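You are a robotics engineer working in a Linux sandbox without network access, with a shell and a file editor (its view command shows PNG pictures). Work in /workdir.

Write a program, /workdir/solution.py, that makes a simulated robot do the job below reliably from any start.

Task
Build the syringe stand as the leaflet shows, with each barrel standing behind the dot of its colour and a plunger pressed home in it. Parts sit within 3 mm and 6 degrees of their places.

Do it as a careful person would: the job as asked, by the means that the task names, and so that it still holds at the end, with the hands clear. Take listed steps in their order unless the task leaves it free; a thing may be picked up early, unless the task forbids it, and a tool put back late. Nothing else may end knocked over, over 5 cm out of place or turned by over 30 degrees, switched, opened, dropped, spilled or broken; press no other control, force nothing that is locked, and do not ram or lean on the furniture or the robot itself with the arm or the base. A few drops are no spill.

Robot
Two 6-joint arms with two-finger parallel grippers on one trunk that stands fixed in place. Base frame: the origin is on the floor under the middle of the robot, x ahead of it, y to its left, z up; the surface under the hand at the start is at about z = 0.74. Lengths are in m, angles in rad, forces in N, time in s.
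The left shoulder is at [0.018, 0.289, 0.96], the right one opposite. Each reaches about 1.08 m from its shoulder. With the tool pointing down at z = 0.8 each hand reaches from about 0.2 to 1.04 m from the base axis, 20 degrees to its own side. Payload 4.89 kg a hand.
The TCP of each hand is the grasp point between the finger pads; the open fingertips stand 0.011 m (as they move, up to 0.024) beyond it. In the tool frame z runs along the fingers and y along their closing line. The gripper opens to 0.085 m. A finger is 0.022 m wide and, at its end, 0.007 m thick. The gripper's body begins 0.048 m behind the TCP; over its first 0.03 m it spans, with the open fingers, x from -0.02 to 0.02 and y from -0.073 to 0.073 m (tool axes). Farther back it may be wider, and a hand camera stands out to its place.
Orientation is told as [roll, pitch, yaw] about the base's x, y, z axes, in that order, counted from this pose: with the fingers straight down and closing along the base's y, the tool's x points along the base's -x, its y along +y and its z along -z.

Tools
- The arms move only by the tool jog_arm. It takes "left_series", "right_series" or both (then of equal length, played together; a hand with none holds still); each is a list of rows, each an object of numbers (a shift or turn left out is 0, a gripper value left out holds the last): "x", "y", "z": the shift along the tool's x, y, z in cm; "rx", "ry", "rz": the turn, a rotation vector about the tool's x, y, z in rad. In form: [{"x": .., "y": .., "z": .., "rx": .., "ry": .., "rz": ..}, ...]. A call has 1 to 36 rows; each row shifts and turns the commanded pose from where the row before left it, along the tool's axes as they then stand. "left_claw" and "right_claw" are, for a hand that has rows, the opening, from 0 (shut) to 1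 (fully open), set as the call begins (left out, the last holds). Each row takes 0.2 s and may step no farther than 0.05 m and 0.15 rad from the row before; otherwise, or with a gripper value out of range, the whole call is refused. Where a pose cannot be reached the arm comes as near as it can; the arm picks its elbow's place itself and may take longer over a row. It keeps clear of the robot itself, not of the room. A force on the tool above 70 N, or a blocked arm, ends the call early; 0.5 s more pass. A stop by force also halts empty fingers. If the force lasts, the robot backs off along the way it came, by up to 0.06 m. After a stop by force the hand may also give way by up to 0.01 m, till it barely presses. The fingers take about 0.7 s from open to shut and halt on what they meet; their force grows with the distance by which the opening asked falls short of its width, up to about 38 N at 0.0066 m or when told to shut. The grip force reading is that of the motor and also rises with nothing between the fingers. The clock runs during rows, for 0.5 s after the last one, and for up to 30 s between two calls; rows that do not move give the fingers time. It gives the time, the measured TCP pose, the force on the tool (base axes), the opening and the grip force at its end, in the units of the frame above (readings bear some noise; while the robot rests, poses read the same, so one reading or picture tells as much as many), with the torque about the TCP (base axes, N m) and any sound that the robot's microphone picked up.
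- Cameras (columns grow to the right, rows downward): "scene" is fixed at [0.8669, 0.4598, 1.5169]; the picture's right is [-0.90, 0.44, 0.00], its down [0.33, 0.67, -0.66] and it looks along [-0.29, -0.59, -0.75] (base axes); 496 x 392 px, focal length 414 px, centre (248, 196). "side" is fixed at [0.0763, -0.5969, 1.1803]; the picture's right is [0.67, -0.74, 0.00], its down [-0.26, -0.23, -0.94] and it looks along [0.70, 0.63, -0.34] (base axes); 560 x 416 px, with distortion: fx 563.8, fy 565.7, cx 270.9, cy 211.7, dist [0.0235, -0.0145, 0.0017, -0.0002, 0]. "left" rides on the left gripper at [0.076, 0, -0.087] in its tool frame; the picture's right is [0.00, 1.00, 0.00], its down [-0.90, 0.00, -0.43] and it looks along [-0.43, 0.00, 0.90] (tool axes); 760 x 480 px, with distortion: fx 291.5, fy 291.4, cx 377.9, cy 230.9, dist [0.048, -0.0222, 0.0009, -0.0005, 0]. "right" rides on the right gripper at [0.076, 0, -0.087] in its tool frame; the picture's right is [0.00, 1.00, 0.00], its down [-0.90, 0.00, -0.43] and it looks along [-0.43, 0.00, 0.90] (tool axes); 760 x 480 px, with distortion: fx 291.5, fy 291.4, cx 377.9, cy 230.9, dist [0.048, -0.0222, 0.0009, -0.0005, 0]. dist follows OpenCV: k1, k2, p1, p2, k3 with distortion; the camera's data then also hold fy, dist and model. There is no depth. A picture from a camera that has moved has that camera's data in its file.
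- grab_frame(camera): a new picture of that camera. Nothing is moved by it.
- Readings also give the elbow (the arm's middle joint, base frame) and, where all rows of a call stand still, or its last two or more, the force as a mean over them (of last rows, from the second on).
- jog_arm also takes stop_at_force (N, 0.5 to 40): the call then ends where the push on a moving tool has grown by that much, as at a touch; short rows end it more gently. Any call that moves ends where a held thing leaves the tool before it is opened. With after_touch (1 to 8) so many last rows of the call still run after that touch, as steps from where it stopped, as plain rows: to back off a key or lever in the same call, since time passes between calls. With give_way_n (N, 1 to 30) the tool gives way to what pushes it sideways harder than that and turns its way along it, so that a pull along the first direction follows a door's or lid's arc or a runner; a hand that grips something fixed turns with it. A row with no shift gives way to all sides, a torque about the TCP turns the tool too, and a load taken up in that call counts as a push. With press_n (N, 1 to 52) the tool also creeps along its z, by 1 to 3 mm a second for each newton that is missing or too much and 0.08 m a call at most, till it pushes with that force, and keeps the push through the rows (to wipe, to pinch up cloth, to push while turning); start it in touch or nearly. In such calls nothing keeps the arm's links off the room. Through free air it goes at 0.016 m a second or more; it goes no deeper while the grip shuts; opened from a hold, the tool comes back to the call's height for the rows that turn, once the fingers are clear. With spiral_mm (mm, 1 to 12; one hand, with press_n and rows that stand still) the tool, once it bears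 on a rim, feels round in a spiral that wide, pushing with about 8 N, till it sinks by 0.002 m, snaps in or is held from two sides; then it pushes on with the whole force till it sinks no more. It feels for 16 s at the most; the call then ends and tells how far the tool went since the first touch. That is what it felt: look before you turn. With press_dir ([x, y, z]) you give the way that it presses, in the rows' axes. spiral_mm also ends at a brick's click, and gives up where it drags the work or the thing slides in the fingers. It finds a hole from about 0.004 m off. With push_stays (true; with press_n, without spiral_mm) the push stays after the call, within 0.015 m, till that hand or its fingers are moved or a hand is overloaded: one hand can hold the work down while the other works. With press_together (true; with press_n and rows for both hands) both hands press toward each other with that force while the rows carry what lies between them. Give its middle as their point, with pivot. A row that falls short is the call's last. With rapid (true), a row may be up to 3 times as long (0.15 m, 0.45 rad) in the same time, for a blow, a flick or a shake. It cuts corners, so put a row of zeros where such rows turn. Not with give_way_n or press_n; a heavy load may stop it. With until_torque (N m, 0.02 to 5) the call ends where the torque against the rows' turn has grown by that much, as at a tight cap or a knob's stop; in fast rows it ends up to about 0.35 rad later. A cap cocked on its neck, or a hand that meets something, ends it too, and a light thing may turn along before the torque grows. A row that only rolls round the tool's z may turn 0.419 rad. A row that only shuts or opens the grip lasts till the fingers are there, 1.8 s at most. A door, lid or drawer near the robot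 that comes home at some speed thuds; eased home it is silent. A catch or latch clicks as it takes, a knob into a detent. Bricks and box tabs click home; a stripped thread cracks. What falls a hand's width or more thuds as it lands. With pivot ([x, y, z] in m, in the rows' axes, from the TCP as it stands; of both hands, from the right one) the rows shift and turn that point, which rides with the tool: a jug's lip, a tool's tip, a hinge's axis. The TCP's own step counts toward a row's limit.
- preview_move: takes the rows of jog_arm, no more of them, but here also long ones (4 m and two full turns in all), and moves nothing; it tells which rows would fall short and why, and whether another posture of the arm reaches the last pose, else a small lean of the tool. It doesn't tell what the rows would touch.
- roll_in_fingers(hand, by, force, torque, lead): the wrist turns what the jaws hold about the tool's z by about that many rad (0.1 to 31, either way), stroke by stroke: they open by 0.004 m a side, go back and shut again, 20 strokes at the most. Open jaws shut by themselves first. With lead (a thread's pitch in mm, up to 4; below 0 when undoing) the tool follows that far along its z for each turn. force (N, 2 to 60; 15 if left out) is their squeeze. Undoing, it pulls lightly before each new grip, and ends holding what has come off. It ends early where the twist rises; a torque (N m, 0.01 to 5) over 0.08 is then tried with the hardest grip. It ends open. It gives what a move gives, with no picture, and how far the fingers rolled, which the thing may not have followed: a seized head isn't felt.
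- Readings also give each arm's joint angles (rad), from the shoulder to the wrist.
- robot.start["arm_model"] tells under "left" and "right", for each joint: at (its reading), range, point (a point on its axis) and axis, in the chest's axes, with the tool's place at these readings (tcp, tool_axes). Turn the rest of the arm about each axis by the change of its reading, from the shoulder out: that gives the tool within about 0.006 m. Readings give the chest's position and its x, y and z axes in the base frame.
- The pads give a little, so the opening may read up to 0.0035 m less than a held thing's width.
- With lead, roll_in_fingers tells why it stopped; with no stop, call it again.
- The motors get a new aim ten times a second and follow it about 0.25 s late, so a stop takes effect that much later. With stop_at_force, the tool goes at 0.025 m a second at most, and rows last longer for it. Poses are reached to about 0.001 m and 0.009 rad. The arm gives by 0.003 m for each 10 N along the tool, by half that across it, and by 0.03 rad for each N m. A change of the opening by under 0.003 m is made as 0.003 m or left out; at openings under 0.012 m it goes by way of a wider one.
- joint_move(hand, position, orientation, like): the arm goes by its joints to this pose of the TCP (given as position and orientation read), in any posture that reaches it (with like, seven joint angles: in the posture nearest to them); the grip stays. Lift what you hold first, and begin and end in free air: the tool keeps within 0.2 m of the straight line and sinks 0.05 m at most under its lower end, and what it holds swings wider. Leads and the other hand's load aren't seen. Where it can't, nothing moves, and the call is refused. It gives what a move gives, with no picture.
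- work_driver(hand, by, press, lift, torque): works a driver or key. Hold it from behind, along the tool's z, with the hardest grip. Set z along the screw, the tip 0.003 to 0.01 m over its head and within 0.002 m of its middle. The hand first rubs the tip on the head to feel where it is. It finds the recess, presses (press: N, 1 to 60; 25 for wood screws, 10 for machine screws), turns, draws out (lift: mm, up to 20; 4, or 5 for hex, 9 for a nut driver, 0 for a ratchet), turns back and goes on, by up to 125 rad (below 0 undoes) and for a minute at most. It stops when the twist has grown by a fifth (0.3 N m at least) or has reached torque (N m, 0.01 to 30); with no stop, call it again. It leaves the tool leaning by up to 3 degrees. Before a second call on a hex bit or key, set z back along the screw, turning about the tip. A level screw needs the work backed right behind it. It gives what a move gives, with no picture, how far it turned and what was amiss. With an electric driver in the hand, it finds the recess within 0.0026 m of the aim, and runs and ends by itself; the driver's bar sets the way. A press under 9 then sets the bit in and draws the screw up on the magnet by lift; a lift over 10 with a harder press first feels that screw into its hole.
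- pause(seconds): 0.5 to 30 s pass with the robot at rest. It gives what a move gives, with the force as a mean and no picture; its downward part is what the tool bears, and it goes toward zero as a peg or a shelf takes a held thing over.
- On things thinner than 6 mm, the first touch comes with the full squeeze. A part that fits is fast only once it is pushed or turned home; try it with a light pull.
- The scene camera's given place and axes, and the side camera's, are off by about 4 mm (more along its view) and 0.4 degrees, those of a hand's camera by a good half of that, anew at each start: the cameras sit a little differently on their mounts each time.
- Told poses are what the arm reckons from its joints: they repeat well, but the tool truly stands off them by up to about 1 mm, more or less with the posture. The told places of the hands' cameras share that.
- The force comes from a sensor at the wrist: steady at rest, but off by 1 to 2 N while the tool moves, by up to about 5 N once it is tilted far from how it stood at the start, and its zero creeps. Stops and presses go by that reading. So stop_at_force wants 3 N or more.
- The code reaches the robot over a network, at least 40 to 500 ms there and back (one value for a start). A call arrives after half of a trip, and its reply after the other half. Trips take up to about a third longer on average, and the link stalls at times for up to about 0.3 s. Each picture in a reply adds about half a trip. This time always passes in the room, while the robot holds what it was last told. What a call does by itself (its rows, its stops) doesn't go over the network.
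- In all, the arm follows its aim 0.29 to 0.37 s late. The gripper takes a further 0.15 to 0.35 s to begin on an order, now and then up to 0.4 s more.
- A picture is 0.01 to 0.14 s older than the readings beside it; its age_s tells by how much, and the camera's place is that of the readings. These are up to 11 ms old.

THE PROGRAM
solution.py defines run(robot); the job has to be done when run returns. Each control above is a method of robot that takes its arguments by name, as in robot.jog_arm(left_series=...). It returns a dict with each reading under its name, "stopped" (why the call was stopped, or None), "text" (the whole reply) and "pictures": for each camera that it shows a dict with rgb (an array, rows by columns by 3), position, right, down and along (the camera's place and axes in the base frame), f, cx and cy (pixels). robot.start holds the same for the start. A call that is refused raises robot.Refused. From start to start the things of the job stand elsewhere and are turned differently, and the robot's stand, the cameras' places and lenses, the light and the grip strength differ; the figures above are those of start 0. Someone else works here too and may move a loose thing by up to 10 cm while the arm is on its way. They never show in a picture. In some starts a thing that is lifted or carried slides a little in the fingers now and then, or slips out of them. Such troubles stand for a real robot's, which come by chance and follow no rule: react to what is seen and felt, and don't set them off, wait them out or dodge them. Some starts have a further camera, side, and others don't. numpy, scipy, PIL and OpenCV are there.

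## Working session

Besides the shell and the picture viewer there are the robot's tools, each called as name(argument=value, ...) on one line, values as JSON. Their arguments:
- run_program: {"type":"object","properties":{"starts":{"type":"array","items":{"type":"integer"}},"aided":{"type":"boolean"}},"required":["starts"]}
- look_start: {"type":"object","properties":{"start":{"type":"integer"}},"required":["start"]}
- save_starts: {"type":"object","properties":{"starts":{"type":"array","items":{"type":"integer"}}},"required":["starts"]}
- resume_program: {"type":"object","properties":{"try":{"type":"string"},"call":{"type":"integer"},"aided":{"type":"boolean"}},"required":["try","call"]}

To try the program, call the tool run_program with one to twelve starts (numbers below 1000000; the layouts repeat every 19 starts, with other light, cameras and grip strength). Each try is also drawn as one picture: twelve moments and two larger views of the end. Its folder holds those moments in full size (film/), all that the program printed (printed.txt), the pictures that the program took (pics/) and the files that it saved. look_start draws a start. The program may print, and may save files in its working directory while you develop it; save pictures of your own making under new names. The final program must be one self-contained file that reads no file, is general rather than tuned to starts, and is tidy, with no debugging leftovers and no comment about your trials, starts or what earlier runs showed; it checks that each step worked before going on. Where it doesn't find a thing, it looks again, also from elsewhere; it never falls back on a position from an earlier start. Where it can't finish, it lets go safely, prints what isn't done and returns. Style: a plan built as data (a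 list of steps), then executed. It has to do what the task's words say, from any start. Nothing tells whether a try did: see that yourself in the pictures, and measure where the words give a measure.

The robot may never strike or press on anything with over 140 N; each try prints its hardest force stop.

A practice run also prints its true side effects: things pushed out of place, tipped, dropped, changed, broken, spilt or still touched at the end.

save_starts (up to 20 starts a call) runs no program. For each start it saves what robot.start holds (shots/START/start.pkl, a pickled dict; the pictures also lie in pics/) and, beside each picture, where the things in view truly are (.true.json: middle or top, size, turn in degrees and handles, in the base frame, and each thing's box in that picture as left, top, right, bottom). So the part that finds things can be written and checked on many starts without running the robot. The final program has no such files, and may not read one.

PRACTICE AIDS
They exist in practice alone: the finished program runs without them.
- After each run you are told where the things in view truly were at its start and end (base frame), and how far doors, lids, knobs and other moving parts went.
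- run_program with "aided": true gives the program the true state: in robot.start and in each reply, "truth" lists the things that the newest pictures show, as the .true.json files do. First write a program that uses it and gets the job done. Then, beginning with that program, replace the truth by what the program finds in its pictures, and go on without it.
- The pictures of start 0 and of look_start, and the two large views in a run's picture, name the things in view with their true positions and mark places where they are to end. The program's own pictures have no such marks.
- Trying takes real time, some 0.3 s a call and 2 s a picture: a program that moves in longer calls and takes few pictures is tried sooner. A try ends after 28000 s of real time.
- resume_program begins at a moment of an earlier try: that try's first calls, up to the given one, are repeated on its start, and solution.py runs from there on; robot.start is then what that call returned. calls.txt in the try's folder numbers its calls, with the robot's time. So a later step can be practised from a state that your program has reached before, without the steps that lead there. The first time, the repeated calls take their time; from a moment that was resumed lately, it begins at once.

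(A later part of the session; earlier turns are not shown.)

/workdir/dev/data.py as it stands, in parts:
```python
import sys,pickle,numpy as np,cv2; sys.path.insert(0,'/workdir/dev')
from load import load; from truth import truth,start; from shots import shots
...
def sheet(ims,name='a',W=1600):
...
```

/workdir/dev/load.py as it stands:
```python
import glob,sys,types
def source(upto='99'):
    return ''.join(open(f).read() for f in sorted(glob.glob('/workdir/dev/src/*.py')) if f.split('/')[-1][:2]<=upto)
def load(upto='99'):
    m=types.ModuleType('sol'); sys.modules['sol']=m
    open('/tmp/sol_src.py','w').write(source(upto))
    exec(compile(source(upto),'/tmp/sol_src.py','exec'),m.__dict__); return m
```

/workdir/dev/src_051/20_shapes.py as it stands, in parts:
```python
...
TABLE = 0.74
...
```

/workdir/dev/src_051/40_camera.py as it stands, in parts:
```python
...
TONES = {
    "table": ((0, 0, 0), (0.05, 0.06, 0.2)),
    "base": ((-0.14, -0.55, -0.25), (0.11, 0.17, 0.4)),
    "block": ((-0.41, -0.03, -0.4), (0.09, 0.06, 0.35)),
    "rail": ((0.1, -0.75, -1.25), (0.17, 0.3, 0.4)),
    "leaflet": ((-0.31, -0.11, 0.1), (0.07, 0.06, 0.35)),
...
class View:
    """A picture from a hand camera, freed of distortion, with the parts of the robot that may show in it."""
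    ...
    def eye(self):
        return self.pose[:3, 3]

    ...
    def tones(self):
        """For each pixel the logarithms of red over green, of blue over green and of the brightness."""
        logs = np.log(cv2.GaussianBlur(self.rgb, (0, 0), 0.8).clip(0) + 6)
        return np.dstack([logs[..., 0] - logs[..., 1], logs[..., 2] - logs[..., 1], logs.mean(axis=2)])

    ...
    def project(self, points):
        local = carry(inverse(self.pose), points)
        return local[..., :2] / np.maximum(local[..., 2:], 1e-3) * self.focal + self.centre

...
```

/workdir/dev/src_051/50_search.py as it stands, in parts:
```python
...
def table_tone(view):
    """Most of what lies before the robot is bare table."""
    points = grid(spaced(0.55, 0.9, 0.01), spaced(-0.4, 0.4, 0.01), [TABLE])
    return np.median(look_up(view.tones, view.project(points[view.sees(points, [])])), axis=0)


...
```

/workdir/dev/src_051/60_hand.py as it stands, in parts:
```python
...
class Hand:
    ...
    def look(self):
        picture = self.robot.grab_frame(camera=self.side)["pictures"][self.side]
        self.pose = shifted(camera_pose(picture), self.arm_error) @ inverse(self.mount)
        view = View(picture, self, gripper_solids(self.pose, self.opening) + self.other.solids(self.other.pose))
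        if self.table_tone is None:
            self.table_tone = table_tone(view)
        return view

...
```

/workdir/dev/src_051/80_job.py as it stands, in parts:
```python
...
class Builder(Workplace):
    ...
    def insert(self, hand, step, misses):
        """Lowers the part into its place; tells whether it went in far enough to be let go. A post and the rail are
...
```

View /workdir/view/a.png

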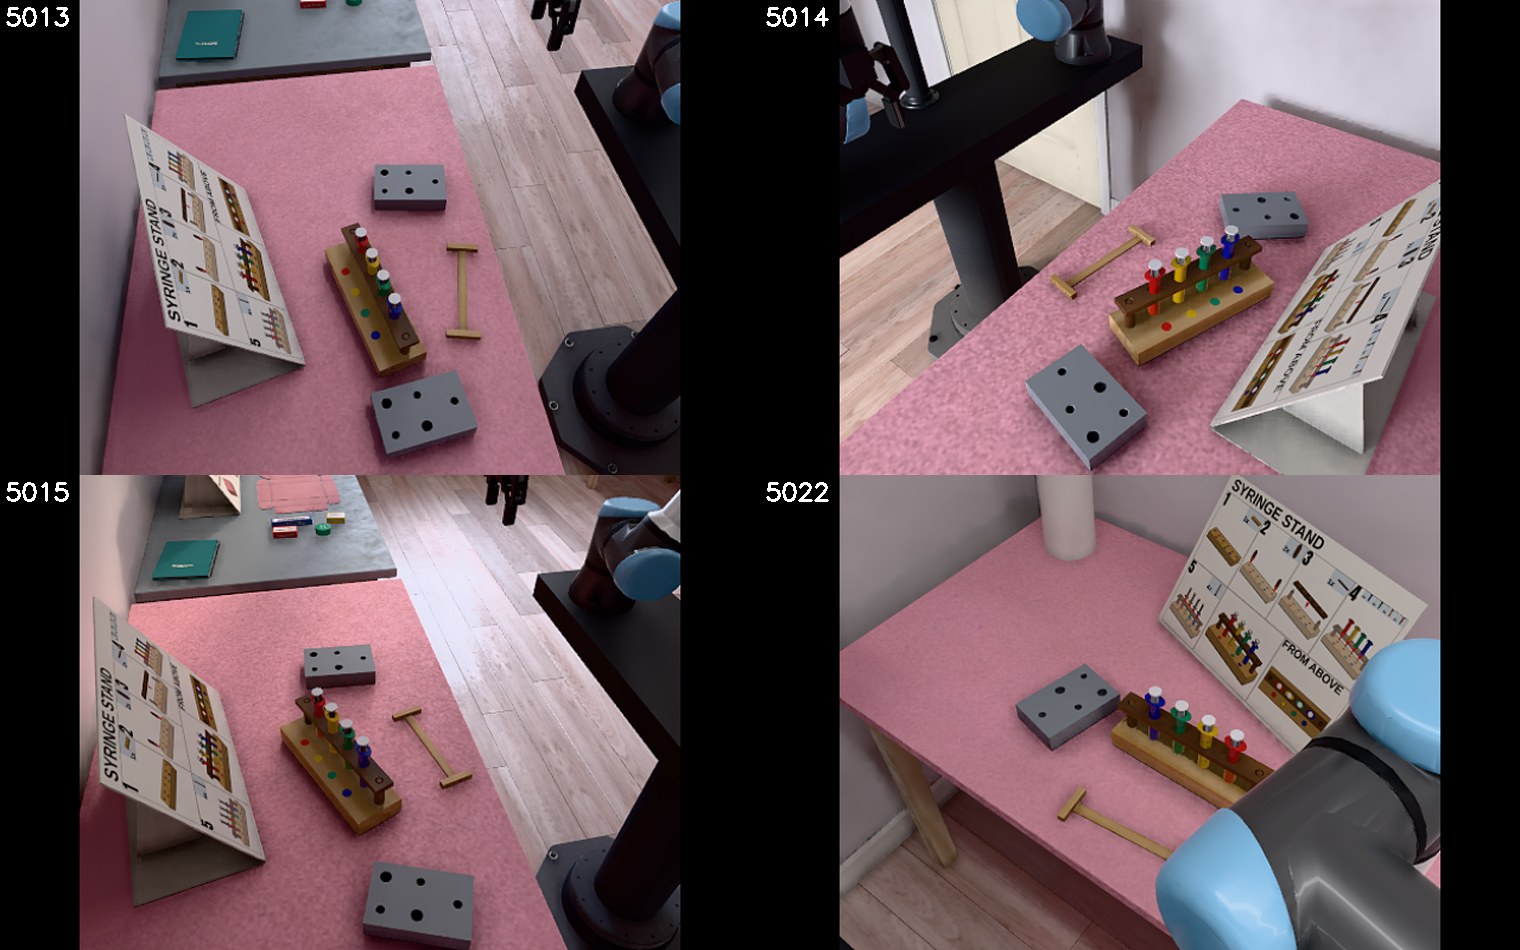

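View /workdir/view/b.png

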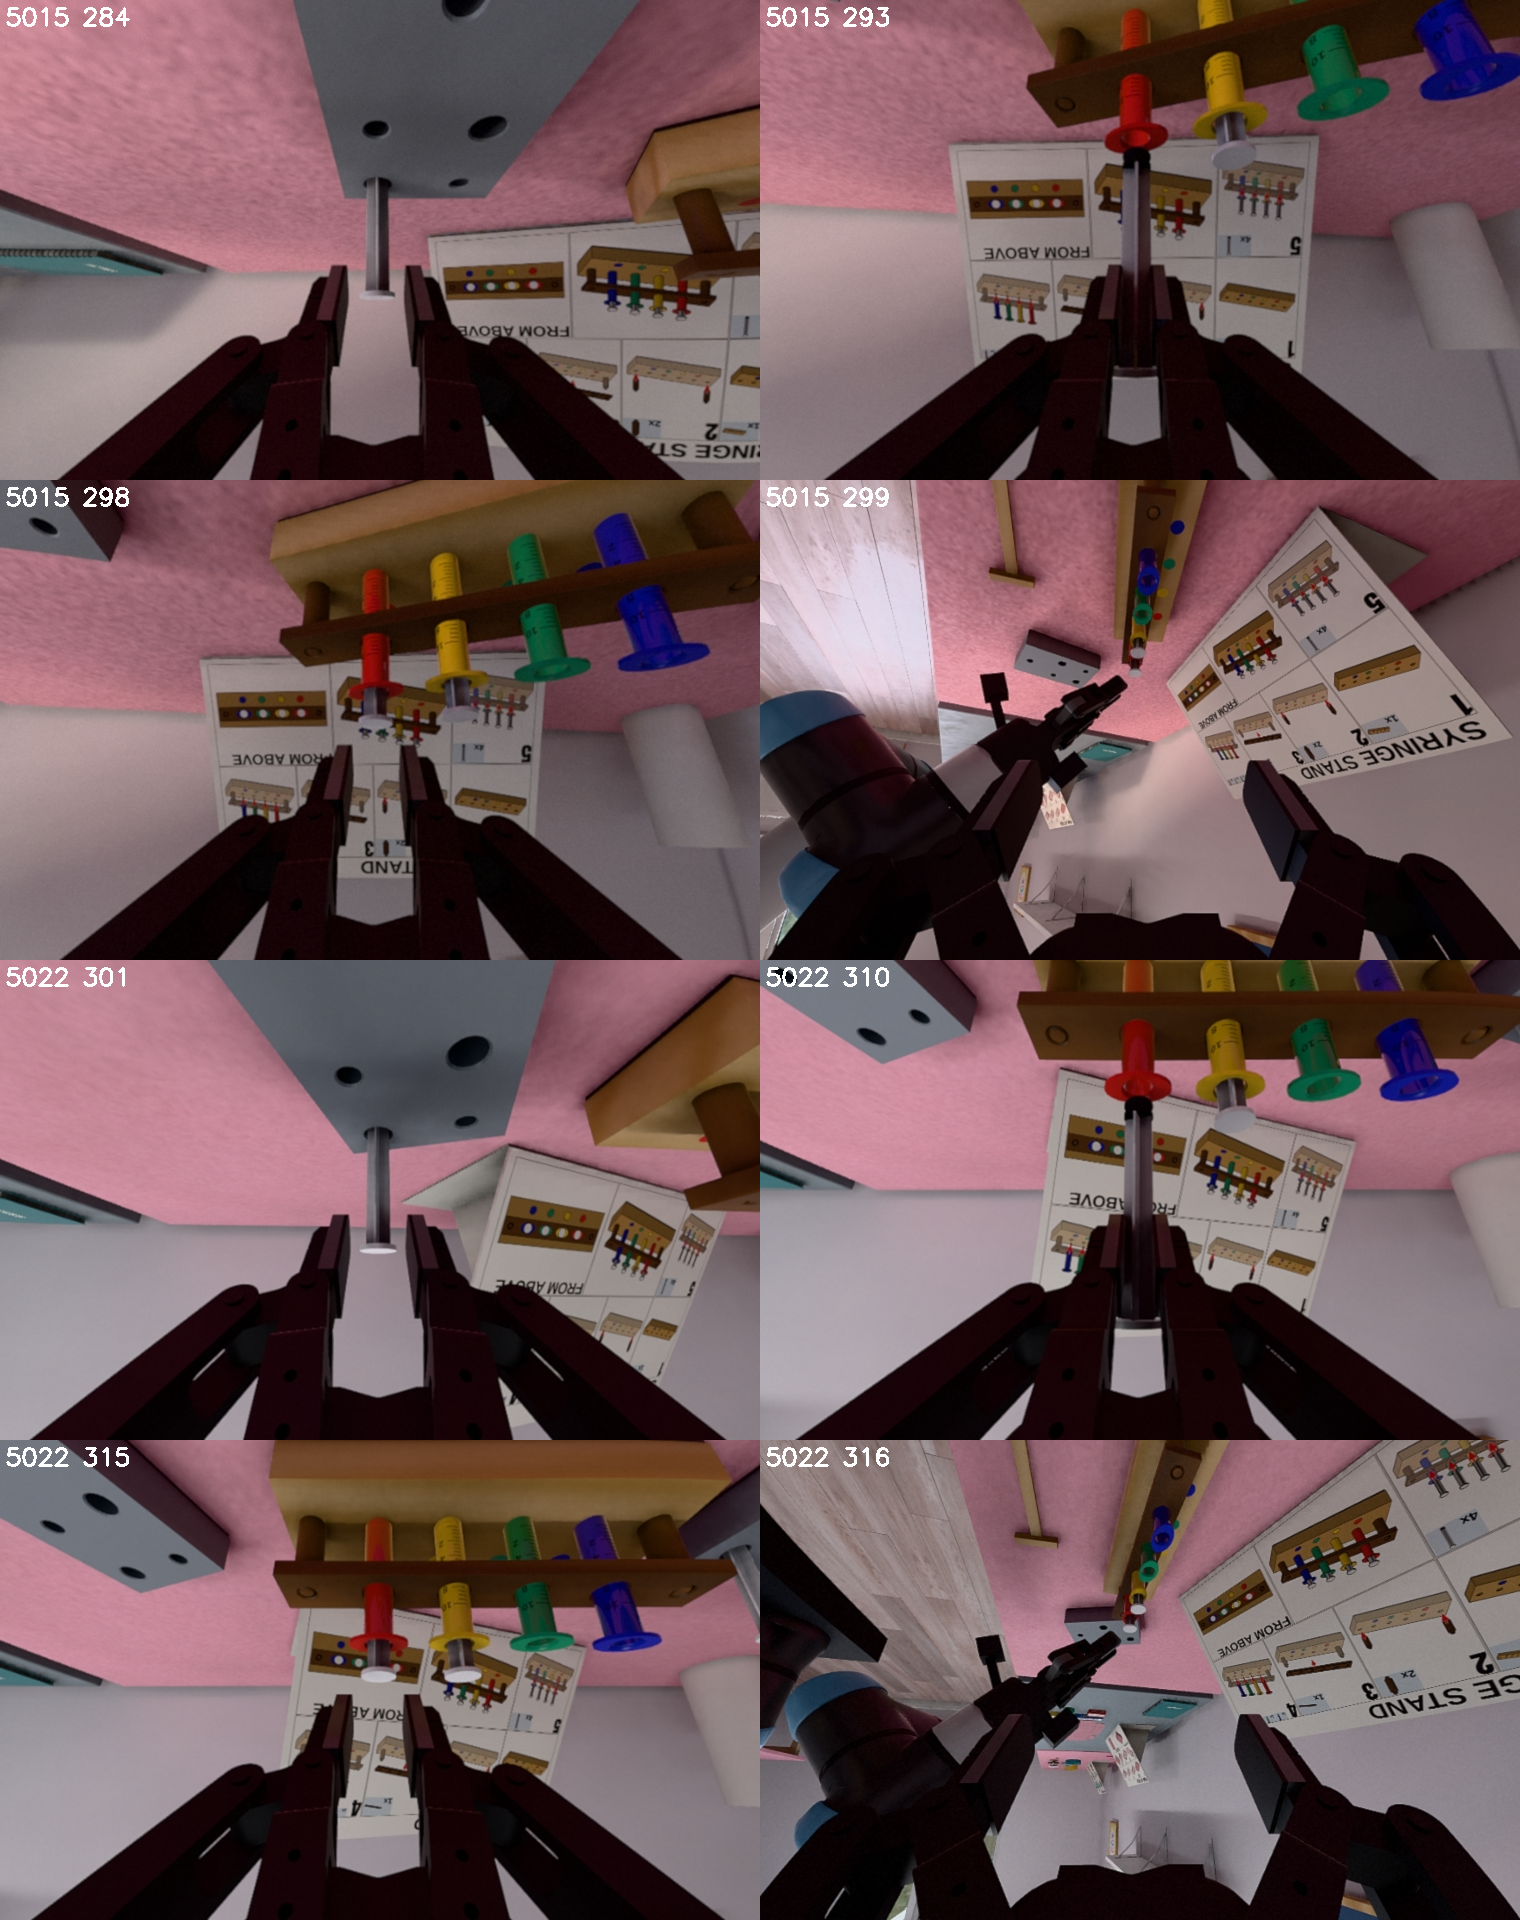

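```bash
cd /workdir && cat > /tmp/sh2.py <<'E'
import sys,json; sys.path.insert(0,'/workdir/dev')
import glob,os
from data import *
from PIL import Image
ims=[]
for s,calls,mouth in ((5015,(298,299),(.764,-.117)),(5022,(315,316),(.658,-.141))):
    P=sorted(glob.glob(f'runs/052_start{s}/pics/*.png')); P=[p for p in P if not os.path.basename(p).startswith('000')]
    G=[int(l.split()[0]) for l in open(f'runs/052_start{s}/calls.txt') if 'grab_frame' in l]
    for c in calls:
        f=P[G.index(c)]; pic=json.load(open(f[:-3]+'json')); pic['rgb']=np.array(Image.open(f).convert('RGB'))
        if c==calls[0] and s==5015: print([k for k in pic if k!='rgb'])
        pic.setdefault('f',pic.get('fx'))
        class H: arm_error=np.zeros(3); mount_error=np.eye(4)
        v=View(pic,H,[]); p=np.array([*mouth,TABLE+.007+.1155]); x,y=v.project(p).astype(int)
        print(s,c,'steep',(v.eye[2]-p[2])/np.linalg.norm(v.eye-p),np.linalg.norm(v.eye-p))
        im=cv2.resize(v.rgb.clip(0,255).astype(np.uint8)[y-37:y+38,x-37:x+38],None,fx=5,fy=5,interpolation=cv2.INTER_CUBIC); ims.append(im)
sheet(ims,W=1500)
E
python /tmp/sh2.py
```

```text
['position', 'right', 'down', 'along', 'f', 'cx', 'cy', 'fy', 'dist', 'model', 'age_s']
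5015 298 steep 0.4196080345921147 0.16872889497652735
5015 299 steep 0.5687966927981238 0.41666908932629015
5022 315 steep 0.41394940759939813 0.16886121520349193
5022 316 steep 0.568671437457873 0.41904689475045626
```

View /workdir/view/a.png

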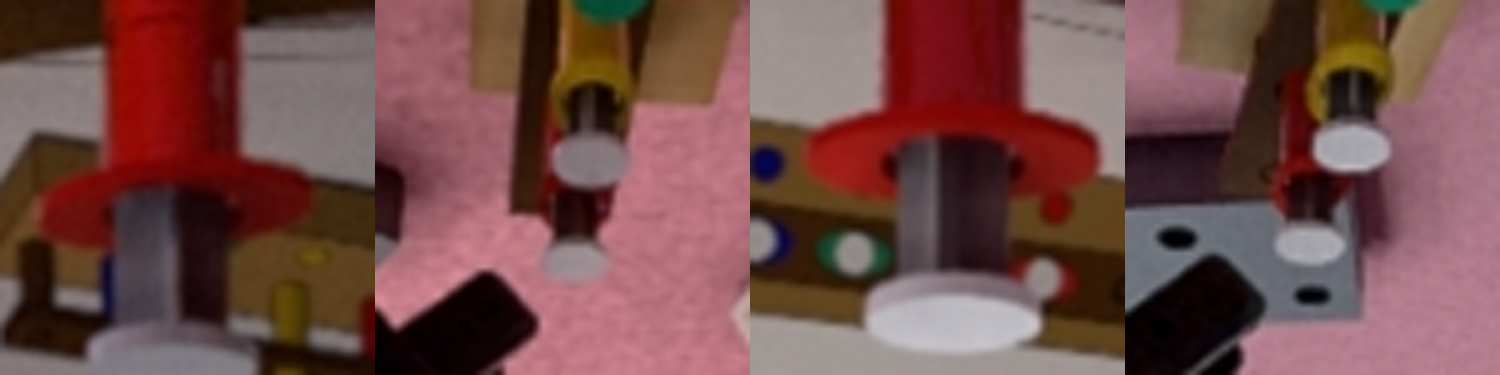

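```bash
cd /workdir && cat > /tmp/sh3.py <<'E'
import sys,json; sys.path.insert(0,'/workdir/dev')
import glob,os
from data import *
from PIL import Image
def view(f):
    pic=json.load(open(f[:-3]+'json')); pic['rgb']=np.array(Image.open(f).convert('RGB'))
    class H: arm_error=np.zeros(3); mount_error=np.eye(4)
    return View(pic,H,[])
grey,hue=(np.array(TONES[c][0][:2]) for c in('plunger','red'))
for s,calls,mouth in ((5015,(298,299),(.764,-.117)),(5022,(315,316),(.658,-.141))):
    P=sorted(glob.glob(f'runs/052_start{s}/pics/*.png')); P=[p for p in P if not os.path.basename(p).startswith('000')]
    G=[int(l.split()[0]) for l in open(f'runs/052_start{s}/calls.txt') if 'grab_frame' in l]
    for c in calls:
        f=P[G.index(c)]; v=view(f); side=f.split('_')[-1]; tt=table_tone(view([p for p in P if p.endswith(side)][0]))
        p=np.array([*mouth,TABLE+.007+.1155]); px=v.project(p)
        st=(v.tones[...,:2]-tt[:2]-grey)@(hue-grey)/np.sum((hue-grey)**2); x,y=px.astype(int); k=1 if c==calls[1] else 3
        print(s,c,side); print(np.round(st[y-5*k:y+6*k:2*k,x-5*k:x+6*k:k],1))
E
python /tmp/sh3.py; cat dev/t_bore.py
```

```text
5015 298 right.png
[[ 0.6  1.2  1.2  1.1  1.2  1.2  1.1  0.9  0.6  0.  -0. ]
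 [ 0.7  1.2  1.2  1.1  1.2  1.2  1.1  1.   0.6  0.  -0. ]
 [ 1.   1.3  1.2  1.2  1.2  1.2  1.2  1.2  1.2  1.1  1. ]
 [ 0.5  0.1  0.1  0.1  0.1  0.5  0.6  0.7  0.6  0.9  0.9]
 [ 0.4  0.1  0.  -0.   0.   0.3  0.4  0.4  0.6  0.6  0.4]
 [ 0.1  0.   0.   0.   0.   0.3  0.4  0.3  0.1  0.1  0.1]]
5015 299 left.png
[[ 0.4  0.4  0.3  0.2  0.  -0.  -0.  -0.  -0.  -0.  -0. ]
 [ 0.4  0.4  0.4  0.3  0.1  0.  -0.  -0.  -0.  -0.  -0. ]
 [ 0.4  0.6  0.7  0.7  0.5  0.3  0.1  0.   0.   0.   0. ]
 [ 0.4  0.6  0.7  0.7  0.7  0.7  0.6  0.4  0.3  0.3  0.3]
 [ 0.5  0.6  0.6  0.4  0.5  0.6  0.6  0.6  0.6  0.7  0.8]
 [ 0.3  0.4  0.5  0.4  0.4  0.5  0.5  0.5  0.5  0.5  0.7]]
5022 315 right.png
[[ 0.2  0.4  1.1  1.2  1.2  1.3  1.3  1.3  1.2  1.2  1.1]
 [ 0.8  0.8  0.7  0.5  0.3  0.3  0.7  0.7  0.7  0.7  0.7]
 [ 0.8  0.8  0.7  0.1  0.   0.1  0.2  0.4  0.3  0.3  0.7]
 [ 0.3  0.3  0.3  0.1  0.   0.1  0.2  0.3  0.2  0.2  0.2]
 [ 0.   0.1  0.2  0.   0.   0.1  0.2  0.3  0.3  0.2  0.2]
 [-0.  -0.3 -0.1  0.   0.   0.1  0.2  0.3  0.3  0.3  0.5]]
5022 316 left.png
[[ 0.7  0.9  1.   0.9  0.8  0.5  0.2  0.1  0.  -0.  -0. ]
 [ 0.8  0.9  1.   1.   0.9  0.8  0.6  0.4  0.2  0.1  0.1]
 [ 0.6  0.8  0.9  0.8  0.7  0.7  0.7  0.7  0.7  0.7  0.7]
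 [ 0.8  0.7  0.6  0.5  0.5  0.5  0.5  0.5  0.6  0.7  0.6]
 [ 0.6  0.6  0.5  0.4  0.3  0.3  0.4  0.4  0.4  0.3  0.2]
 [ 0.3  0.4  0.3  0.2  0.2  0.2  0.3  0.3  0.2  0.1  0. ]]
import os; os.environ['UPTO']='99'
from data import *
import data
out=[]
for run in sys.argv[2:]:
    S=data._shots(run)
    for a,b in zip(S,S[1:]):
        tag=b['tag']
        if tag!=a['tag'] or b['call']>a['call']+4 or not(tag.endswith('let_go/views') or tag=='inspect/close_views'): continue
        V,th=at(run,(a['call'],b['call'])); w=Workplace.__new__(Workplace); w.things,w.base=th,th[0]
        if 'let_go' in tag: V[1].correction=b['anchor']
        B=[t for t in th if t.kind=='barrel' and t.holder is th[0]]
        if not B: continue
        w.measure(V,th[0],on_table(3,1))
        if 'let_go' in tag: B=[min(B,key=lambda t:np.linalg.norm(t.pose[:2,3]-carry(a['tool'],(0,0,.05))[:2]))]
        for t in B:
            P=[p for p in th if p.kind=='plunger' and np.linalg.norm(p.pose[:2,3]-t.pose[:2,3])<.008]
            for p in P: p.holder,p.place=t,level(0,0,.033)
            out.append((run[4:],b['call'],tag.split('/')[-2],t.colour,bool(P),open_bore(V,t,th),open_bore(V[:1],t,th),open_bore(V[1:],t,th)))
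pickle.dump(out,open('/tmp/bore%s.pkl'%sys.argv[1],'wb'))
```

```bash
cd /workdir && md5sum solution.py dev/final_052.py && python3 -m py_compile solution.py && wc -l solution.py && grep -nE "open\(|pickle|truth|imwrite|np\.load|np\.save" solution.py | head
```

```text
d6cca23acc70c44c569f2ee36d8d4c0c  solution.py
d6cca23acc70c44c569f2ee36d8d4c0c  dev/final_052.py
2157 solution.py
2117:def reopen(plan, builder):
2142:            reopen(plan, builder)
```

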